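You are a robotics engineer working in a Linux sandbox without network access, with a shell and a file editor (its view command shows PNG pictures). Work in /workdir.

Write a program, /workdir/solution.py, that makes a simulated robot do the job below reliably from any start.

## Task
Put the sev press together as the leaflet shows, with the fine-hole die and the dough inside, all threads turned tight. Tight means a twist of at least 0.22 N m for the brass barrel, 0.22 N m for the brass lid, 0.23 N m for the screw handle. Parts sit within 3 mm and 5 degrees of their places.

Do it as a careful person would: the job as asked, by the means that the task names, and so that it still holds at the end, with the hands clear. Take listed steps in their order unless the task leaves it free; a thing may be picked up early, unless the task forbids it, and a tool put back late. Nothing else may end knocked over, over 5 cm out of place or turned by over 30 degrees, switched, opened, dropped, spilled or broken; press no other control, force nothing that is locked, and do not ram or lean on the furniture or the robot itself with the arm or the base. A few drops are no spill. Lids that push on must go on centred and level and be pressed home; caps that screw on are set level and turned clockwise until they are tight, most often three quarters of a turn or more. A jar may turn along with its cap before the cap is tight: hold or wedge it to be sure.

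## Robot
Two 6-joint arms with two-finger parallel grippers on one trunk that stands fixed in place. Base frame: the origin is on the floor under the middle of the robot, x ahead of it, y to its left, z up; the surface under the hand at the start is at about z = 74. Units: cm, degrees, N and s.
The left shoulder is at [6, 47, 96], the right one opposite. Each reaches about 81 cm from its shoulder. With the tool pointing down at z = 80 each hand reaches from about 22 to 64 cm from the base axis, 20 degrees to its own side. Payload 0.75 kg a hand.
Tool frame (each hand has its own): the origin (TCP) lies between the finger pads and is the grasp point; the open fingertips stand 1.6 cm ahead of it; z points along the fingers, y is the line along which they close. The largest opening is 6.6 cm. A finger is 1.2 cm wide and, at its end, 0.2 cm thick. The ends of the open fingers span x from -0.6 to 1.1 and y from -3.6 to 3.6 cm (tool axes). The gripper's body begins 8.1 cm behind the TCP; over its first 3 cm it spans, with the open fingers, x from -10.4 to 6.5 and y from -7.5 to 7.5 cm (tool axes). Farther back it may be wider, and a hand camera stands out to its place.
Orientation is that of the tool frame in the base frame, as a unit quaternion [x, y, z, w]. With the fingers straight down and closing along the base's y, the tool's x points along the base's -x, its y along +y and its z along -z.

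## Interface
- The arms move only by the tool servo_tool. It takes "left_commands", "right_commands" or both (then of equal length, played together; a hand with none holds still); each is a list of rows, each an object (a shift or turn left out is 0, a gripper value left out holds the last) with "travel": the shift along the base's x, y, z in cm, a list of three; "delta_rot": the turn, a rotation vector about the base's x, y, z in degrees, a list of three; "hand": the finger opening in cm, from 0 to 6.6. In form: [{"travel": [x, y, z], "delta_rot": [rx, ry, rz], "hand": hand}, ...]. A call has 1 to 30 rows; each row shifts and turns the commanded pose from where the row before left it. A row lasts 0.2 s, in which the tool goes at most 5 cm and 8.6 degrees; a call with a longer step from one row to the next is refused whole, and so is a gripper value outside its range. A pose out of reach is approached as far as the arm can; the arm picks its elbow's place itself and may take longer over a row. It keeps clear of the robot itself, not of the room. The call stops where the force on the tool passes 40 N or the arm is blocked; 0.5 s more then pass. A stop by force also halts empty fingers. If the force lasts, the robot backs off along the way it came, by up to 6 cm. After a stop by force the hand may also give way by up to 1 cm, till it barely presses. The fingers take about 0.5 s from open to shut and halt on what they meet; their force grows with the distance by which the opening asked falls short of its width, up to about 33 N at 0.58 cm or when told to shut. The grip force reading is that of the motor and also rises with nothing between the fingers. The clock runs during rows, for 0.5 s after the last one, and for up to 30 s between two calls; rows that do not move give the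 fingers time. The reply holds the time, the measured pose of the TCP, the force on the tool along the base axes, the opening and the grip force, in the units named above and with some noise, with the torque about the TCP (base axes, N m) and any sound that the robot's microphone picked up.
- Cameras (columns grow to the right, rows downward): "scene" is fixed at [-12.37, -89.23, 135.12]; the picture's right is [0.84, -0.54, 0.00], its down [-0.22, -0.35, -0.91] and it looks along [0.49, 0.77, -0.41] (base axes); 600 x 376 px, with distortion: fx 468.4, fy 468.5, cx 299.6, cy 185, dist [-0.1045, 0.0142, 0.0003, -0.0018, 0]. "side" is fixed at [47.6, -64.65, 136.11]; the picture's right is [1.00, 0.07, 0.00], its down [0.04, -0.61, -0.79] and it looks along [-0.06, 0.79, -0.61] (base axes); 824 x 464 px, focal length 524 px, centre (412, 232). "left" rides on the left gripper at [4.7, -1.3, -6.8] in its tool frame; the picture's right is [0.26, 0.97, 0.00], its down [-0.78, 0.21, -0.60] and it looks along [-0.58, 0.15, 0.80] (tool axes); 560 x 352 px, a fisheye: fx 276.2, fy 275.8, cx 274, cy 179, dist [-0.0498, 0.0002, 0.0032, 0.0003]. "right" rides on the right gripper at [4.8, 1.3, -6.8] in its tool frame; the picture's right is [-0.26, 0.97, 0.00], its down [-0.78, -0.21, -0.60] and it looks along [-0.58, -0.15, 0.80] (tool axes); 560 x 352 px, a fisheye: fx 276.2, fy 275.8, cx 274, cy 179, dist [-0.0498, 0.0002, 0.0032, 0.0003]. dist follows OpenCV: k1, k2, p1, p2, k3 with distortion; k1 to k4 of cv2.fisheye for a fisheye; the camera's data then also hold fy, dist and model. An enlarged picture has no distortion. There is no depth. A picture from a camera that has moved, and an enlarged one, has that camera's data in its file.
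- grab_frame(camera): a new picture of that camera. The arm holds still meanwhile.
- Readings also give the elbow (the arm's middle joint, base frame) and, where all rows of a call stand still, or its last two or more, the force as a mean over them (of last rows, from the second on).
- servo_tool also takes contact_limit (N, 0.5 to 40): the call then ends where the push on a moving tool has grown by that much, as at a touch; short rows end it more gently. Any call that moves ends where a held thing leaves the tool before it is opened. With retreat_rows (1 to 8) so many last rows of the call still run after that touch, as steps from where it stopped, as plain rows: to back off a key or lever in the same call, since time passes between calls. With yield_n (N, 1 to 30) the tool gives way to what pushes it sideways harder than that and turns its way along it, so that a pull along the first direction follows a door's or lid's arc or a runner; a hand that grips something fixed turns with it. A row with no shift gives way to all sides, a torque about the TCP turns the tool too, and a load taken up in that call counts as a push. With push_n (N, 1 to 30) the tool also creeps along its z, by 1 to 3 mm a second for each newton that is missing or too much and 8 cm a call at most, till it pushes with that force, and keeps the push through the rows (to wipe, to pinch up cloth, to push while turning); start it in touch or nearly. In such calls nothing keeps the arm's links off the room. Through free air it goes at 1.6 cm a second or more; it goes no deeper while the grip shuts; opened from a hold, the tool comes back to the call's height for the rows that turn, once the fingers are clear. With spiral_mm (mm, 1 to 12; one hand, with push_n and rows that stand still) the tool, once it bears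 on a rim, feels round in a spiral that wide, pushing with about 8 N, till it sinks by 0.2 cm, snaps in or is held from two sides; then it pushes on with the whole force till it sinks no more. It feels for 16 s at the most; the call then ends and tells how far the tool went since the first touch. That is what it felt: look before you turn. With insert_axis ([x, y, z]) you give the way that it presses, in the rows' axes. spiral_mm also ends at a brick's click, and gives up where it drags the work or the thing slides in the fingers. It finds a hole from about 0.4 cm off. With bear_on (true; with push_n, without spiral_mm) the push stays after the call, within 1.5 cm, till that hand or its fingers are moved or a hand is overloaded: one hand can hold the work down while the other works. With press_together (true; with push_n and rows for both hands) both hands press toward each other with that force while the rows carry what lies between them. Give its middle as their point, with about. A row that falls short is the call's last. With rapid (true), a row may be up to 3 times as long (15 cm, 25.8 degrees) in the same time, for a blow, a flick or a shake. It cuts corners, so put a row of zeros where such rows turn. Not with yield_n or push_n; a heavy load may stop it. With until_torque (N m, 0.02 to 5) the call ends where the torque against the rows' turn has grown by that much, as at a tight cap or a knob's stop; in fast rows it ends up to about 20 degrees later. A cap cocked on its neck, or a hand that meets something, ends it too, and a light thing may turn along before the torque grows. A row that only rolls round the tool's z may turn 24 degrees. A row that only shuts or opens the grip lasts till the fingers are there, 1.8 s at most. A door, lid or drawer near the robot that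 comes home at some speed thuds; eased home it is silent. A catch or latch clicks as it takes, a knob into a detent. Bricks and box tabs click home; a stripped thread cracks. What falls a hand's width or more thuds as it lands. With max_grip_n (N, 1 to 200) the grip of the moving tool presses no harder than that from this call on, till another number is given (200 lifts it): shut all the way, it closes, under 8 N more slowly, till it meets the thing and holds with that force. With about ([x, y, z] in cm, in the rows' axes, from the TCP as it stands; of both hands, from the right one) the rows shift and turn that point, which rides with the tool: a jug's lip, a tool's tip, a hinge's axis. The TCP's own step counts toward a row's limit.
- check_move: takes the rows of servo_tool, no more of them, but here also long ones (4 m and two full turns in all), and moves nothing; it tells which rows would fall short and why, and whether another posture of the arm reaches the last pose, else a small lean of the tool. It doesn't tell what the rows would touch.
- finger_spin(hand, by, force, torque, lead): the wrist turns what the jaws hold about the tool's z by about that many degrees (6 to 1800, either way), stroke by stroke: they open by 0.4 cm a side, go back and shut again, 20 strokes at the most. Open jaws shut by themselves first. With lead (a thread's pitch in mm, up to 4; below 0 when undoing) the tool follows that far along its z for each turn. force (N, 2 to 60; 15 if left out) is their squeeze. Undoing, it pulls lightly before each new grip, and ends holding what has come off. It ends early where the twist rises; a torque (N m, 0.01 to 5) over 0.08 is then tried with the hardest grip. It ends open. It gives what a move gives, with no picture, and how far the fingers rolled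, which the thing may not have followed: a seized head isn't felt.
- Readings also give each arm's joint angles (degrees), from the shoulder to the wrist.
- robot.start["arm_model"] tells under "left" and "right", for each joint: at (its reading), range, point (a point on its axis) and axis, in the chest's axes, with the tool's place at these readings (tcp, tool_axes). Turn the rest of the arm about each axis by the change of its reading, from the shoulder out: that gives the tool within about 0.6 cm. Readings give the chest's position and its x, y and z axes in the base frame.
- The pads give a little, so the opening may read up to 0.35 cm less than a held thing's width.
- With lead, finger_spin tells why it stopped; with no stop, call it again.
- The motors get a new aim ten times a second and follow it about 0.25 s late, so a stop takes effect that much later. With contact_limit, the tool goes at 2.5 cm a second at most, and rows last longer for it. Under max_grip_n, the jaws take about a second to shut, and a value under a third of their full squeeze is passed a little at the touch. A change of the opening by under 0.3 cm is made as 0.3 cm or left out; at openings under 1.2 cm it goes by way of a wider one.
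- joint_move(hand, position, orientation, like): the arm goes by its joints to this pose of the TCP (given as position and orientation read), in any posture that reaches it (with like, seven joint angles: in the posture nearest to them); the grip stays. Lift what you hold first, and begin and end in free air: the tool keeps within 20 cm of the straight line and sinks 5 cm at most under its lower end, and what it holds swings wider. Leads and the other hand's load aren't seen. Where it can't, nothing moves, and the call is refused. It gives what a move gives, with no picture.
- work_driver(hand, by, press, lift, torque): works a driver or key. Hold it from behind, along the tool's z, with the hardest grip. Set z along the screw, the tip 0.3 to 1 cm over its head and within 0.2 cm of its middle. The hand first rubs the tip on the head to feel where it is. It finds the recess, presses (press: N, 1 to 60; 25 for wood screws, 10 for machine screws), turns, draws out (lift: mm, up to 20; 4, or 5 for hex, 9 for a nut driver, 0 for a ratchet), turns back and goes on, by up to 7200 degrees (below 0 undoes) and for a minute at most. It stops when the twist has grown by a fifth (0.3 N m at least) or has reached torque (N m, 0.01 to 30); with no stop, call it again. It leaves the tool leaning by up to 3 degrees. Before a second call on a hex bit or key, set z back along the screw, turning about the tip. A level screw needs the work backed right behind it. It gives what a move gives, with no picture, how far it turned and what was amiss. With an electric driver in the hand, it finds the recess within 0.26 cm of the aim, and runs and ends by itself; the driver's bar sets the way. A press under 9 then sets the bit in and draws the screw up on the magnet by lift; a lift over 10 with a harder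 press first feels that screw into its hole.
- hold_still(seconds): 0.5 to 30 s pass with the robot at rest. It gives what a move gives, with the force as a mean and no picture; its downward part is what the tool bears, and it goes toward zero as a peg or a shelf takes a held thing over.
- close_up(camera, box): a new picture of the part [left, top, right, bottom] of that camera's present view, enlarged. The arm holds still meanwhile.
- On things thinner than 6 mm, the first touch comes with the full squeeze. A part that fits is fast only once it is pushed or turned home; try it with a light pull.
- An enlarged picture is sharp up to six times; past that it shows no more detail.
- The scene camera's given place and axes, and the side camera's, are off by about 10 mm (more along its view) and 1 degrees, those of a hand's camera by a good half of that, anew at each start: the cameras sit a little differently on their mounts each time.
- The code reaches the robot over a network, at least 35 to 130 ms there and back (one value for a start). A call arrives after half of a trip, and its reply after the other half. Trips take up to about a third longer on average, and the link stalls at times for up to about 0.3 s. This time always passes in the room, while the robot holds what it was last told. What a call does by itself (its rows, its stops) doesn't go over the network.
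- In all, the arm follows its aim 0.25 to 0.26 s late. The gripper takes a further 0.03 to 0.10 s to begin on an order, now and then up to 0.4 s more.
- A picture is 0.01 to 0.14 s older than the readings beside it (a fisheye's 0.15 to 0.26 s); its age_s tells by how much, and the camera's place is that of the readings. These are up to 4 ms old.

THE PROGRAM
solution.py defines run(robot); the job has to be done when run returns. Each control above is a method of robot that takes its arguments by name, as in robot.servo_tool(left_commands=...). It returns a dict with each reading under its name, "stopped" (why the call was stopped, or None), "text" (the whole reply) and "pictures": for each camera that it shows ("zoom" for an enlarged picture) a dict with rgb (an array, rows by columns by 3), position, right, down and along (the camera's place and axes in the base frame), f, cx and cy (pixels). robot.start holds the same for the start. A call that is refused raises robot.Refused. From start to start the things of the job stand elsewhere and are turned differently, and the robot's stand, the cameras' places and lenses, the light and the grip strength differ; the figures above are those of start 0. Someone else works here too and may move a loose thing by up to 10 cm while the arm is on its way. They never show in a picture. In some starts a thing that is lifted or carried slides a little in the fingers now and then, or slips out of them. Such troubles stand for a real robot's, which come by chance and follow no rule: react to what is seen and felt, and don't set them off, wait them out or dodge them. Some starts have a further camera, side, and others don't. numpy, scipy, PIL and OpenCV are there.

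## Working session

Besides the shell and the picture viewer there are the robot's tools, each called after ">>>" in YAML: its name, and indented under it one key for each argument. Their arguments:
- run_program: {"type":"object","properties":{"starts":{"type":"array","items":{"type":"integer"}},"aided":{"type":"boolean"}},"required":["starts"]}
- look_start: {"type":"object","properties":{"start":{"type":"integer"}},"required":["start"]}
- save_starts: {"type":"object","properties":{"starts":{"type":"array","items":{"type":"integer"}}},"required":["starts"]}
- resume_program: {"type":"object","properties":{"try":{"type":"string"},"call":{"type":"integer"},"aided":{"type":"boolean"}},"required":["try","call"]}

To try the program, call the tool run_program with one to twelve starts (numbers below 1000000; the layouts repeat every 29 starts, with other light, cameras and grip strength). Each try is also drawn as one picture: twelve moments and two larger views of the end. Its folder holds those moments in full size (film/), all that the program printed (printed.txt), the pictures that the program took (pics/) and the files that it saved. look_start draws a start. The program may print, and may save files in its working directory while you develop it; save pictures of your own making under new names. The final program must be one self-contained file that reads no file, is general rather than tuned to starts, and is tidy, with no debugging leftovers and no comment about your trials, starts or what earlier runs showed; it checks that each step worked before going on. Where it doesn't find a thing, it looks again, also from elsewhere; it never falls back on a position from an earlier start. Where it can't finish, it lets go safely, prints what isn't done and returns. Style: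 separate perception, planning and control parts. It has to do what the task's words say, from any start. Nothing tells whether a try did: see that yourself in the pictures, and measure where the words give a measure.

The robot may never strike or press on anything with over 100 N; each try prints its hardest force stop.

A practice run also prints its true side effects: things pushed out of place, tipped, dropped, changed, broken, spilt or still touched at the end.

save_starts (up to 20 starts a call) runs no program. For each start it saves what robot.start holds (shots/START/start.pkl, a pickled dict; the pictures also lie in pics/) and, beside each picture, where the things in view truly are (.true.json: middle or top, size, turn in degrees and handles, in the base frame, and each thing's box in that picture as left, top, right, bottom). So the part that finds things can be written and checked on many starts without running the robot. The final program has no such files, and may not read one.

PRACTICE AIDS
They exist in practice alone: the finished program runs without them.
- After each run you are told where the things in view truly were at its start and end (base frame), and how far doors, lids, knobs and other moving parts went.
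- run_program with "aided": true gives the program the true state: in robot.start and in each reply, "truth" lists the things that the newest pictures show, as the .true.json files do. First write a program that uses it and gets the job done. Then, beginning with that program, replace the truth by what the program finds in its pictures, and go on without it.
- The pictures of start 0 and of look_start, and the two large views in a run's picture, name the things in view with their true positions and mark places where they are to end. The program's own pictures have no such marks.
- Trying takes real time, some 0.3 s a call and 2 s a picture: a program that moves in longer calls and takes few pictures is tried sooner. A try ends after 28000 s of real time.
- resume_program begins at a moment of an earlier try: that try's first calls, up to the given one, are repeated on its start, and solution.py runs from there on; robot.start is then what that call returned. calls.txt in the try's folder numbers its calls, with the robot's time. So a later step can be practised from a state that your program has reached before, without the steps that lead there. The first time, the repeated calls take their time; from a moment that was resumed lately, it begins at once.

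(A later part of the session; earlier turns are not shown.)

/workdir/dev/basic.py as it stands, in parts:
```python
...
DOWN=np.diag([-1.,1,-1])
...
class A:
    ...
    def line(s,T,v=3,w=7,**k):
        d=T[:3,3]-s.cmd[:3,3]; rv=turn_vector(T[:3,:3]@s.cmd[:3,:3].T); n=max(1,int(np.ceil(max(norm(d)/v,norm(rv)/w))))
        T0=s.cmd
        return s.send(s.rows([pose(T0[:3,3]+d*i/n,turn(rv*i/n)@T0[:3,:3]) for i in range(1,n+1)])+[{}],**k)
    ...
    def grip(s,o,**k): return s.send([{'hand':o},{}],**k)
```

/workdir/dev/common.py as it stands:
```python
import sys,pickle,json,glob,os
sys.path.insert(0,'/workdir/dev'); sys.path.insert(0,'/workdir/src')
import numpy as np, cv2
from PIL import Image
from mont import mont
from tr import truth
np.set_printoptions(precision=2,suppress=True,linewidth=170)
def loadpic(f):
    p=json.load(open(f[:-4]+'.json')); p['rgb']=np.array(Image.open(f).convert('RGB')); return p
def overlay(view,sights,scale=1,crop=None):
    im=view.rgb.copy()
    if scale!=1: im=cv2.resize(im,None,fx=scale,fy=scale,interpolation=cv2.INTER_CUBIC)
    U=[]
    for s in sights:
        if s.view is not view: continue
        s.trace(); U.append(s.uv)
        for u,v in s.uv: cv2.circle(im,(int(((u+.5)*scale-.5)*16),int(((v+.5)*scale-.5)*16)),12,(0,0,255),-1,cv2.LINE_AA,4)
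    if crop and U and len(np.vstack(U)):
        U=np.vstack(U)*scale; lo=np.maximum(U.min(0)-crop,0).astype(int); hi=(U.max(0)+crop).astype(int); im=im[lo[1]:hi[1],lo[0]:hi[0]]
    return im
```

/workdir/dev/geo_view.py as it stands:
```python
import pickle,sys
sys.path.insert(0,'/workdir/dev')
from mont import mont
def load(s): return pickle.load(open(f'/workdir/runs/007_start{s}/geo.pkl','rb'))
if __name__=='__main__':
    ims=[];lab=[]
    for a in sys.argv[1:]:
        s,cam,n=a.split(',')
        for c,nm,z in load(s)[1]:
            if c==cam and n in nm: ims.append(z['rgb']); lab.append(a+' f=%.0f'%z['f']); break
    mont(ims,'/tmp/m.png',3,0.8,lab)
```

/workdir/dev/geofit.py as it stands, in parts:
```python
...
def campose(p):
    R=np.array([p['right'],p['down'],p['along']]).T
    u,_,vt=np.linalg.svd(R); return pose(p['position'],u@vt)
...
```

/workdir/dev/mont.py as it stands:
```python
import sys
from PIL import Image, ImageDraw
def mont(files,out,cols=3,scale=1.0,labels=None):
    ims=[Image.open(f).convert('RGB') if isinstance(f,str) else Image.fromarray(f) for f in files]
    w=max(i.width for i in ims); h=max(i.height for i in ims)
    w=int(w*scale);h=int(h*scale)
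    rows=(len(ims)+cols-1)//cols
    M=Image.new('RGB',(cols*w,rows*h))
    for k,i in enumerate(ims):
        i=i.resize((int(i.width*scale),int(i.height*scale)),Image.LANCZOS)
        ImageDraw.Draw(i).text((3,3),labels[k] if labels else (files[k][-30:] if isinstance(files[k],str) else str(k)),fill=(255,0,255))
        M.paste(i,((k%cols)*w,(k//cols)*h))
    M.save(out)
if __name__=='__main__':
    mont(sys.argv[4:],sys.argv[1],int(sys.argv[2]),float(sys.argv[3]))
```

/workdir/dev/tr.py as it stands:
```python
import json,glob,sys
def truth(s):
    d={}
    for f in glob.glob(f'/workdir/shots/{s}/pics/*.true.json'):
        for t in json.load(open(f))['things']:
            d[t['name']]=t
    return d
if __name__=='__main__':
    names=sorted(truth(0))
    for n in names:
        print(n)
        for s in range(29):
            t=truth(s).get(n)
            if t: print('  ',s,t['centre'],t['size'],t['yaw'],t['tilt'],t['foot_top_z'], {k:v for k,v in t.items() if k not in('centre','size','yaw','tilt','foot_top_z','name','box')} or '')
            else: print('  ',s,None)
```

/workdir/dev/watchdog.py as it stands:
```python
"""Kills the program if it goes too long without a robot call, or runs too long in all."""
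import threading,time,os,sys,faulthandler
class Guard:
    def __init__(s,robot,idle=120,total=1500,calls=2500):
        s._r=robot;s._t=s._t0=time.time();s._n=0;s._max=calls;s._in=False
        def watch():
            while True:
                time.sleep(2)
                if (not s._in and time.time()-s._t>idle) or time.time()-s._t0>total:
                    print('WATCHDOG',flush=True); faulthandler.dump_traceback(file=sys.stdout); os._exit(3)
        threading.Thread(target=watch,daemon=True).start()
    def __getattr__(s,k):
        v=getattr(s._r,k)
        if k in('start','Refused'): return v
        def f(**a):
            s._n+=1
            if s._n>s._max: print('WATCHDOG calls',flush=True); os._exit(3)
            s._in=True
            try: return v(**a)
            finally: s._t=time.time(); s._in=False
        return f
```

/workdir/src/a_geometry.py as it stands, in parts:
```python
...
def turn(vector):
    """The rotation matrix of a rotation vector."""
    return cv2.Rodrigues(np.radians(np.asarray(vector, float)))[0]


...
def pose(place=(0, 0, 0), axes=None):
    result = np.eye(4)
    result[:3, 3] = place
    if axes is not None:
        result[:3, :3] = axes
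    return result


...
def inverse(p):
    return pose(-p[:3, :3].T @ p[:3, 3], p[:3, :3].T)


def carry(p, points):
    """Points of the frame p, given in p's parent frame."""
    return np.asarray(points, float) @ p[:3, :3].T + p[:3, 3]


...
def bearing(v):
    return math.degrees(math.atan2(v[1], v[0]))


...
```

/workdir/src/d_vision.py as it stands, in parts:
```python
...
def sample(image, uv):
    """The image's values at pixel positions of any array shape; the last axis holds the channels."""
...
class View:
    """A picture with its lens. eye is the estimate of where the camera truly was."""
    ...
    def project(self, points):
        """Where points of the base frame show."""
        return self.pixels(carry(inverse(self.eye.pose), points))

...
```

>>> run_program:
  starts: [13]
  aided: true

```text
start 13: the program ran to its end; ended at 25 s after 15 calls; force stops 0; side effects: none; picture: runs/010_start13/film.png
truly, at the start (base frame, cm): press stand middle [47.7, -1.3, 77.2], turned -89.0 degrees; catch dish middle [47.7, 26.0, 76.3], turned -89.0 degrees; brass yoke middle [60.9, 32.2, 76.2], turned -103.0 degrees; fine-hole die middle [31.9, 26.7, 75.4], turned 28.0 degrees; dough roll middle [59.3, -12.3, 76.8], turned 67.0 degrees; brass piston middle [47.0, -22.0, 76.7], turned -90.0 degrees; brass barrel middle [58.7, -21.2, 78.0], turned -113.0 degrees; brass lid middle [46.3, -31.5, 77.0], turned -90.0 degrees; screw handle middle [45.5, -40.8, 75.2], turned 16.0 degrees; star die middle [36.6, 18.3, 75.7], turned -89.0 degrees; barrel board middle [47.5, -27.0, 76.1], turned -90.0 degrees; die board middle [48.3, 22.5, 74.5], turned -89.0 degrees
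truly, at the end (base frame, cm): press stand middle [46.6, -1.8, 77.2], turned -96.0 degrees; catch dish middle [47.7, 26.0, 76.3], turned -89.0 degrees; brass yoke middle [60.9, 32.2, 76.2], turned -103.0 degrees; fine-hole die middle [31.9, 26.7, 75.4], turned 28.0 degrees; dough roll middle [59.3, -12.3, 76.8], turned 67.0 degrees; brass piston middle [47.0, -22.0, 76.7], turned -90.0 degrees; brass barrel middle [58.7, -21.2, 78.0], turned -113.0 degrees; brass lid middle [46.3, -31.5, 77.0], turned -90.0 degrees; screw handle middle [45.5, -40.8, 75.2], turned 16.0 degrees; barrel board middle [47.5, -27.0, 76.1], turned -90.0 degrees; star die middle [36.6, 18.3, 75.7], turned -89.0 degrees; leaflet middle [75.9, -3.4, 87.3], turned -88.0 degrees; die board middle [48.3, 22.5, 74.5], turned -89.0 degrees
[ 41.2  38.6  61.6   1.2  71.6 -45.9]
1.7
[ 1.26 -1.14 -0.14] [14.8, 8.5, 0.9] 1.73
[ 2.23 -2.19 -0.14] [15.2, 3.2, 1.7] 1.62
   TEXT ['stopped in row 4 (right hand): the held thing left the tool; the commanded pose is now the measured one']
STOP stopped in row 4 (right hand): the held thing left the tool; the commanded pose is now the measured one
[ 3.14 -3.6  -0.38] [-0.4, 0.3, 0.2] 0.0
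[ 3.54 -4.03 -0.96] [5.9, 4.5, -2.1] 0.0
[ 3.89 -4.3  -0.86] [6.1, 2.3, -2.7] 0.0
[ 4.28 -4.63 -0.81] [7.1, 1.3, -2.4] 0.0
[ 3.14 -3.56 -0.78] [4.6, 4.9, -2.4] 0.0
[ 3.28 -3.67 -0.77] [3.6, 4.6, -3.1] 0.0
```

View /tmp/m.png

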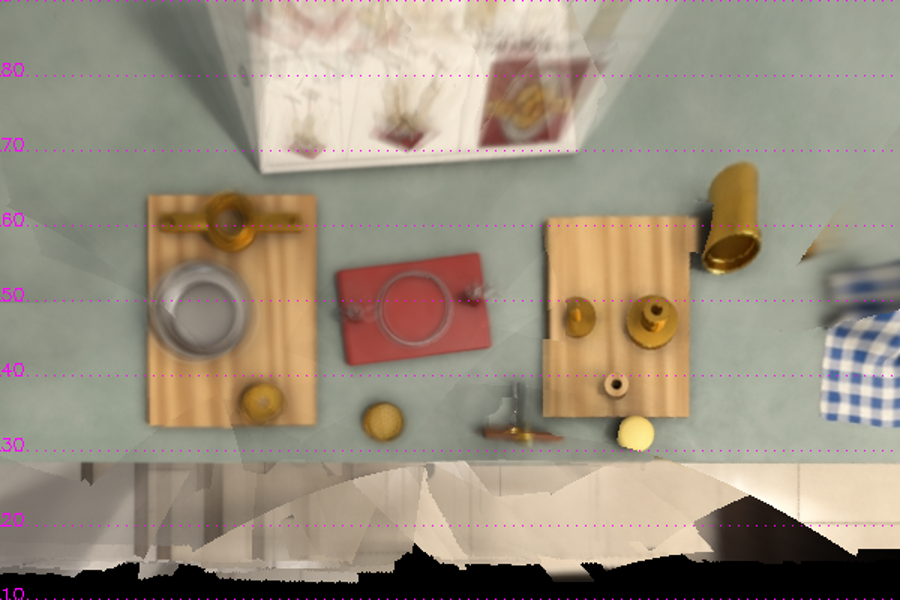

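```bash
cd /workdir
cat > solution.py <<'E'
import sys; sys.path.insert(0,'/workdir/dev')
from basic import *
from geofit import campose
np.set_printoptions(precision=2,suppress=True,linewidth=170)
def run(robot):
    robot=Guard(robot,total=400)
    l,a=A(robot,'left'),A(robot,'right'); out=[]
    l.line(pose([30,38,108],DOWN))
    p=robot.start['pictures']['scene']; C=campose(p); P=np.array([38,-22,92.]); b=bearing(P-C[:3,3])
    for yaw,o in ((0,6.6),(0,0),(90,6.6),(-90,6.6)):
        a.line(pose(P,turn((b+yaw)*Z)@DOWN)); a.grip(o)
        for cz,r in ((8,15),(2,5.5)):
            c=carry(inverse(C),P+cz*Z); u,v=p['f']*c[:2]/c[2]+[p['cx'],p['cy']]; h=r*p['f']/c[2]
            z=robot.close_up(camera='scene',box=[max(0,int(u-h)),max(0,int(v-h)),int(u+h),int(v+h)])['pictures']['zoom']; out.append((a.T,o,z))
    a.line(pose([40,-10,105],turn(0*Z)@DOWN)); l.line(pose([40,20,105],DOWN)); fing=[]
    for arm in (l,a):
        for o in (6.6,5,3.5,2,0.8,0):
            arm.grip(o); fing.append((arm.h,arm.T,arm.r[arm.h+'_opening'],robot.grab_frame(camera=arm.h)['pictures'][arm.h]))
    pickle.dump((out,fing),open('grip.pkl','wb'))
E
```

```text
(no output)
```

>>> run_program:
  starts: [2]

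```text
start 2: the program ran to its end; ended at 39 s after 43 calls; force stops 0; side effects: none; picture: runs/011_start2/film.png
truly, at the start (base frame, cm): press stand middle [40.3, -1.2, 77.2], turned -84.0 degrees; catch dish middle [38.0, 27.5, 76.3], turned -90.0 degrees; brass yoke middle [40.2, 15.2, 76.2], turned -175.0 degrees; fine-hole die middle [29.3, 39.6, 74.7], turned -139.0 degrees; dough roll middle [49.8, -24.3, 77.8], turned -5.0 degrees; brass piston middle [37.0, -22.0, 76.7], turned -90.0 degrees; brass barrel middle [48.4, -35.0, 78.0], turned -2.0 degrees; brass lid middle [36.3, -31.5, 77.0], turned -90.0 degrees; screw handle middle [42.4, -14.3, 76.0], turned -173.0 degrees; star die middle [26.7, 20.0, 75.7], turned -90.0 degrees; barrel board middle [37.5, -27.0, 76.1], turned -90.0 degrees; die board middle [38.5, 24.0, 74.5], turned -90.0 degrees; leaflet middle [66.0, -3.1, 87.3], turned -86.0 degrees
truly, at the end (base frame, cm): press stand middle [40.3, -1.2, 77.2], turned -84.0 degrees; catch dish middle [38.0, 27.5, 76.3], turned -90.0 degrees; brass yoke middle [40.2, 15.2, 76.2], turned -175.0 degrees; fine-hole die middle [29.3, 39.6, 74.7], turned -139.0 degrees; dough roll middle [49.8, -24.3, 77.8], turned -5.0 degrees; brass piston middle [37.0, -22.0, 76.7], turned -90.0 degrees; brass barrel middle [48.4, -35.0, 78.0], turned -2.0 degrees; brass lid middle [36.3, -31.5, 77.0], turned -90.0 degrees; screw handle middle [42.4, -14.3, 76.0], turned -173.0 degrees; die board middle [38.5, 24.0, 74.5], turned -90.0 degrees; star die middle [26.7, 20.0, 75.7], turned -90.0 degrees; barrel board middle [37.5, -27.0, 76.1], turned -90.0 degrees; leaflet middle [66.0, -3.1, 87.3], turned -86.0 degrees
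```

```bash
cd /workdir/dev; cat > gv.py <<'E'
from common import *
from d_vision import *
out,fing=pickle.load(open(glob.glob('/workdir/runs/011*/grip.pkl')[0],'rb')); ims=[]
for k,(T,o,z) in enumerate(out):
    v=View(z); ax=1 if k<4 else 0; r=13 if k%2==0 else 5.2
    g=np.linspace(-r,r,420); zz=np.linspace(-2*r+3.5,3.5,420) if k%2==0 else np.linspace(-2*r+2.5,2.5,420); A,B=np.meshgrid(g,zz); P=np.zeros((420,420,3)); P[...,ax]=A; P[...,2]=B
    im=sample(v.rgb,v.project(carry(T,P))); im=(255*(im/255.)**.55).astype(np.uint8)
    st=2 if k%2==0 else 1
    for t in range(-30,30,st):
        i=int(round((t-g[0])/(g[1]-g[0]))); j=int(round((t-zz[0])/(zz[1]-zz[0])))
        if 0<=i<420: im[::5,i]=(255,0,0) if t else (0,0,255); cv2.putText(im,str(t),(i,415),0,.35,(0,0,160))
        if 0<=j<420: im[j,::5]=(255,0,0) if t else (0,0,255); cv2.putText(im,str(t),(0,j),0,.35,(0,0,160))
    ims.append(im)
mont(ims[0::2]+ims[1::2],'/tmp/m.png',4,1.1)
E
python3 gv.py
```

```text
(no output)
```

View /tmp/m.png

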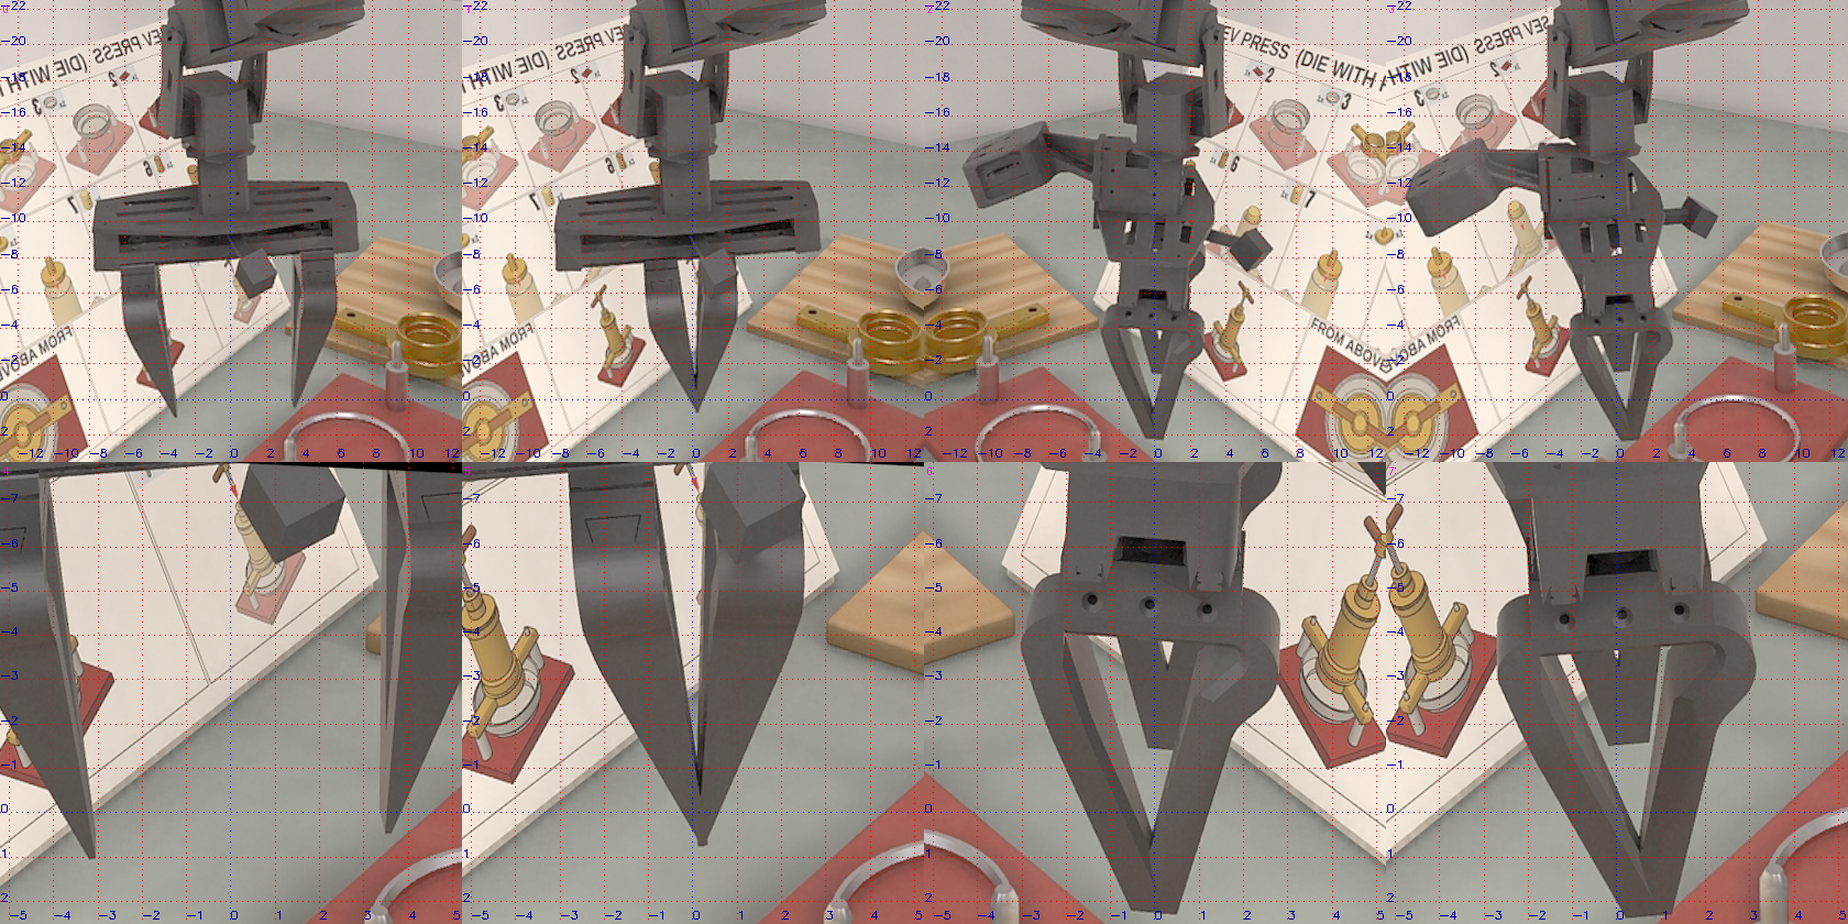

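```bash
cd /workdir; ls; ls src dev
```

```text
dev
pics
runs
shots
solution.py
src
start0
dev:
__pycache__
basic.py
cal_22.pkl
cal_4.pkl
cal_6.pkl
calfit.py
common.py
errfit.py
geo_view.py
geofit.py
geofit2.py
gv.py
mont.py
ortho.py
reach.py
tr.py
watchdog.py

src:
__pycache__
a_geometry.py
b_kinematics.py
c_models.py
d_vision.py
```

```bash
cd /workdir; cat src/a_geometry.py src/b_kinematics.py
```

```text
import math

import cv2
import numpy as np
from scipy.spatial.transform import Rotation

# ======================================================================================
# Geometry: poses are 4 x 4 matrices, lengths are in cm and angles in degrees.
# ======================================================================================

X, Y, Z = np.eye(3)


def unit(v):
    v = np.asarray(v, float)
    return v / np.maximum(np.linalg.norm(v, axis=-1, keepdims=True), 1e-12)


def norm(v):
    return float(np.linalg.norm(v))


def turn(vector):
    """The rotation matrix of a rotation vector."""
    return cv2.Rodrigues(np.radians(np.asarray(vector, float)))[0]


def turn_vector(matrix):
    return Rotation.from_matrix(matrix[:3, :3]).as_rotvec(degrees=True)


def pose(place=(0, 0, 0), axes=None):
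    result = np.eye(4)
    result[:3, 3] = place
    if axes is not None:
        result[:3, :3] = axes
    return result


def upright(place, yaw=0.0):
    return pose(place, turn(yaw * Z))


def inverse(p):
    return pose(-p[:3, :3].T @ p[:3, 3], p[:3, :3].T)


def carry(p, points):
    """Points of the frame p, given in p's parent frame."""
    return np.asarray(points, float) @ p[:3, :3].T + p[:3, 3]


def shifted(p, shift):
    return pose(p[:3, 3] + shift, p[:3, :3])


def turned(p, vector, about):
    """The pose p after a turn about a point."""
    r = turn(vector)
    return pose(about + r @ (p[:3, 3] - about), r @ p[:3, :3])


def angle(a, b):
    return math.degrees(math.atan2(norm(np.cross(a, b)), float(np.dot(a, b))))


def swing(a, b):
    """The shortest rotation vector that takes direction a to direction b."""
    axis = np.cross(a, b)
    if norm(axis) < 1e-9:
        axis = np.cross(a, X if abs(a[0]) < 0.9 else Y)
    return unit(axis) * angle(a, b)


def bearing(v):
    return math.degrees(math.atan2(v[1], v[0]))


def heading(degrees):
    return np.array([math.cos(math.radians(degrees)), math.sin(math.radians(degrees)), 0.0])


def wrap(degrees, period=360.0):
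    return (degrees + period / 2) % period - period / 2


class Lathe:
    """A solid of revolution about the z of its frame. A corner of the profile is
    (radius, height); the rims are the indices of the corners that show as an edge."""

    def __init__(self, profile, rims, frame=None, stuff='brass'):
        self.profile = np.array(profile, float)
        self.rims = rims
        self.frame = np.eye(4) if frame is None else frame
        self.stuff = stuff

    def edges(self, eye, step):
        """Points and tangents of the rims and of the outline as seen from the eye."""
        eye = carry(inverse(self.frame), eye)
        points, tangents = [], []
        for r, z in self.profile[list(self.rims)]:
            a = np.linspace(0, 2 * np.pi, max(12, int(2 * np.pi * r / step)), endpoint=False)
            points.append(np.c_[r * np.cos(a), r * np.sin(a), np.full(len(a), z)])
            tangents.append(np.c_[-np.sin(a), np.cos(a), np.zeros(len(a))])
        reach, toward = math.hypot(eye[0], eye[1]) + 1e-9, math.atan2(eye[1], eye[0])
        for (r0, z0), (r1, z1) in zip(self.profile[:-1], self.profile[1:]):
            if z1 - z0 < 0.3:
                continue
            cosine = (r0 + (r1 - r0) / (z1 - z0) * (eye[2] - z0)) / reach
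            if abs(cosine) >= 1:
                continue
            count = max(2, int((z1 - z0) / step))
            share = ((np.arange(count) + 0.5) / count)[:, None]
            for a in (toward + math.acos(cosine), toward - math.acos(cosine)):
                start = np.array([r0 * math.cos(a), r0 * math.sin(a), z0])
                end = np.array([r1 * math.cos(a), r1 * math.sin(a), z1])
                points.append(start + share * (end - start))
                tangents.append(np.tile(unit(end - start), (count, 1)))
        if not points:
            return np.zeros((0, 3)), np.zeros((0, 3))
        return carry(self.frame, np.vstack(points)), np.vstack(tangents) @ self.frame[:3, :3].T

    def hit(self, eye, rays):
        """The multiple of each ray at which it first meets the solid (inf if never)."""
        o = carry(inverse(self.frame), eye)
        d = rays @ self.frame[:3, :3]
        dz = np.where(np.abs(d[:, 2]) < 1e-9, 1e-9, d[:, 2])
        flat, mixed = d[:, 0] ** 2 + d[:, 1] ** 2, o[0] * d[:, 0] + o[1] * d[:, 1]
        base = o[0] ** 2 + o[1] ** 2
        best = np.full(len(d), np.inf)
        for (r0, z0), (r1, z1) in zip(self.profile[:-1], self.profile[1:]):
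            if abs(z1 - z0) < 1e-6:
                t = (z0 - o[2]) / dz
                r2 = base + 2 * t * mixed + t * t * flat
                on = (t > 0) & (r2 >= min(r0, r1) ** 2) & (r2 <= max(r0, r1) ** 2)
                best = np.where(on, np.minimum(best, t), best)
                continue
            slope = (r1 - r0) / (z1 - z0)
            at_eye = r0 + slope * (o[2] - z0)
            a = flat - (slope * dz) ** 2
            a = np.where(np.abs(a) < 1e-12, 1e-12, a)
            b = mixed - at_eye * slope * dz
            square = b * b - a * (base - at_eye ** 2)
            root = np.sqrt(np.maximum(square, 0))
            for t in ((-b - root) / a, (-b + root) / a):
                z = o[2] + t * dz
                on = (square > 0) & (t > 0) & (z >= min(z0, z1)) & (z <= max(z0, z1))
                best = np.where(on, np.minimum(best, t), best)
        return best


class Block:
    """A box between two corners."""

    def __init__(self, low, high, stuff='brass'):
        self.low, self.high = np.array(low, float), np.array(high, float)
        self.stuff = stuff

    def edges(self, eye, step):
        points, tangents = [], []
        for k in range(3):
            i, j = (k + 1) % 3, (k + 2) % 3
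            count = max(2, int((self.high[k] - self.low[k]) / step))
            for a in (self.low[i], self.high[i]):
                for b in (self.low[j], self.high[j]):
                    line = np.zeros((count, 3))
                    line[:, i], line[:, j] = a, b
                    line[:, k] = self.low[k] + (np.arange(count) + 0.5) / count * (self.high[k] - self.low[k])
                    points.append(line)
                    tangents.append(np.tile(np.eye(3)[k], (count, 1)))
        return np.vstack(points), np.vstack(tangents)

    def hit(self, eye, rays):
        d = np.where(np.abs(rays) < 1e-9, 1e-9, rays)
        a, b = (self.low - eye) / d, (self.high - eye) / d
        enter, leave = np.minimum(a, b).max(1), np.maximum(a, b).min(1)
        return np.where((enter < leave) & (enter > 0), enter, np.inf)


class Shape:
    """A rigid thing made of solids."""

    def __init__(self, *solids):
        self.solids = solids

    def hit(self, eye, rays):
        return np.min([solid.hit(eye, rays) for solid in self.solids], axis=0)

    def hides(self, eye, points, margin=0.15):
        rays = points - eye
        return (1 - self.hit(eye, rays)) * np.linalg.norm(rays, axis=1) > margin

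    def edges(self, eye, step):
        """Points and tangents of the edges that can be seen from the eye."""
        found = [solid.edges(eye, step) for solid in self.solids]
        points, tangents = np.vstack([f[0] for f in found]), np.vstack([f[1] for f in found])
        seen = ~self.hides(eye, points)
        return points[seen], tangents[seen]
from a_geometry import *  # DEV

# ======================================================================================
# Kinematics of one arm.
# ======================================================================================

JOINTS = [0, 1, 3, 4, 5, 6]


class Chain:
    """The six moving joints of an arm, from the robot's own description."""

    def __init__(self, start, side):
        model = start['arm_model'][side]
        chest = pose(start['chest position'], np.array(start['chest axes']).T)
        self.zero = np.array(model['at'])[JOINTS]
        self.low, self.high = np.array(model['range'])[JOINTS].T
        self.points = carry(chest, np.array(model['point'])[JOINTS])
        self.axes = unit(np.array(model['axis'])[JOINTS]) @ chest[:3, :3].T
        axes = Rotation.from_matrix(np.array(model['tool_axes']).T).as_matrix()
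        self.tool = chest @ pose(model['tcp'], axes)
        self.shoulder = self.points[1]

    def links(self, q):
        """The tool's pose, and a point and the axis of each joint."""
        r, t = np.eye(3), np.zeros(3)
        points, axes = np.empty((6, 3)), np.empty((6, 3))
        for i in range(6):
            points[i], axes[i] = r @ self.points[i] + t, r @ self.axes[i]
            r = r @ turn(self.axes[i] * (q[i] - self.zero[i]))
            t = points[i] - r @ self.points[i]
        return pose(t, r) @ self.tool, points, axes

    def forward(self, q):
        return self.links(q)[0]

    def jacobian(self, q):
        """The tool's pose, and its shift (cm) and turn (degrees) per degree of each joint."""
        tool, points, axes = self.links(q)
        return tool, np.vstack([np.radians(np.cross(axes, tool[:3, 3] - points)).T, axes.T])

    def solve(self, goal, seed):
        """The joint angles next to the seed that reach the goal, or None. Ranges aren't checked."""
        q = np.array(seed, float)
        for _ in range(40):
            tool, jacobian = self.jacobian(q)
            error = np.r_[goal[:3, 3] - tool[:3, 3], turn_vector(goal[:3, :3] @ tool[:3, :3].T)]
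            if norm(error) < 0.02:
                return q
            step = np.linalg.solve(jacobian.T @ jacobian + 1e-4 * np.eye(6), jacobian.T @ error)
            q += step * min(1.0, 25 / max(np.abs(step).max(), 1e-9))
        return None

    def margin(self, q):
        """How far the joints are from their nearest end."""
        return float(min((q - self.low).min(), (self.high - q).min()))
```

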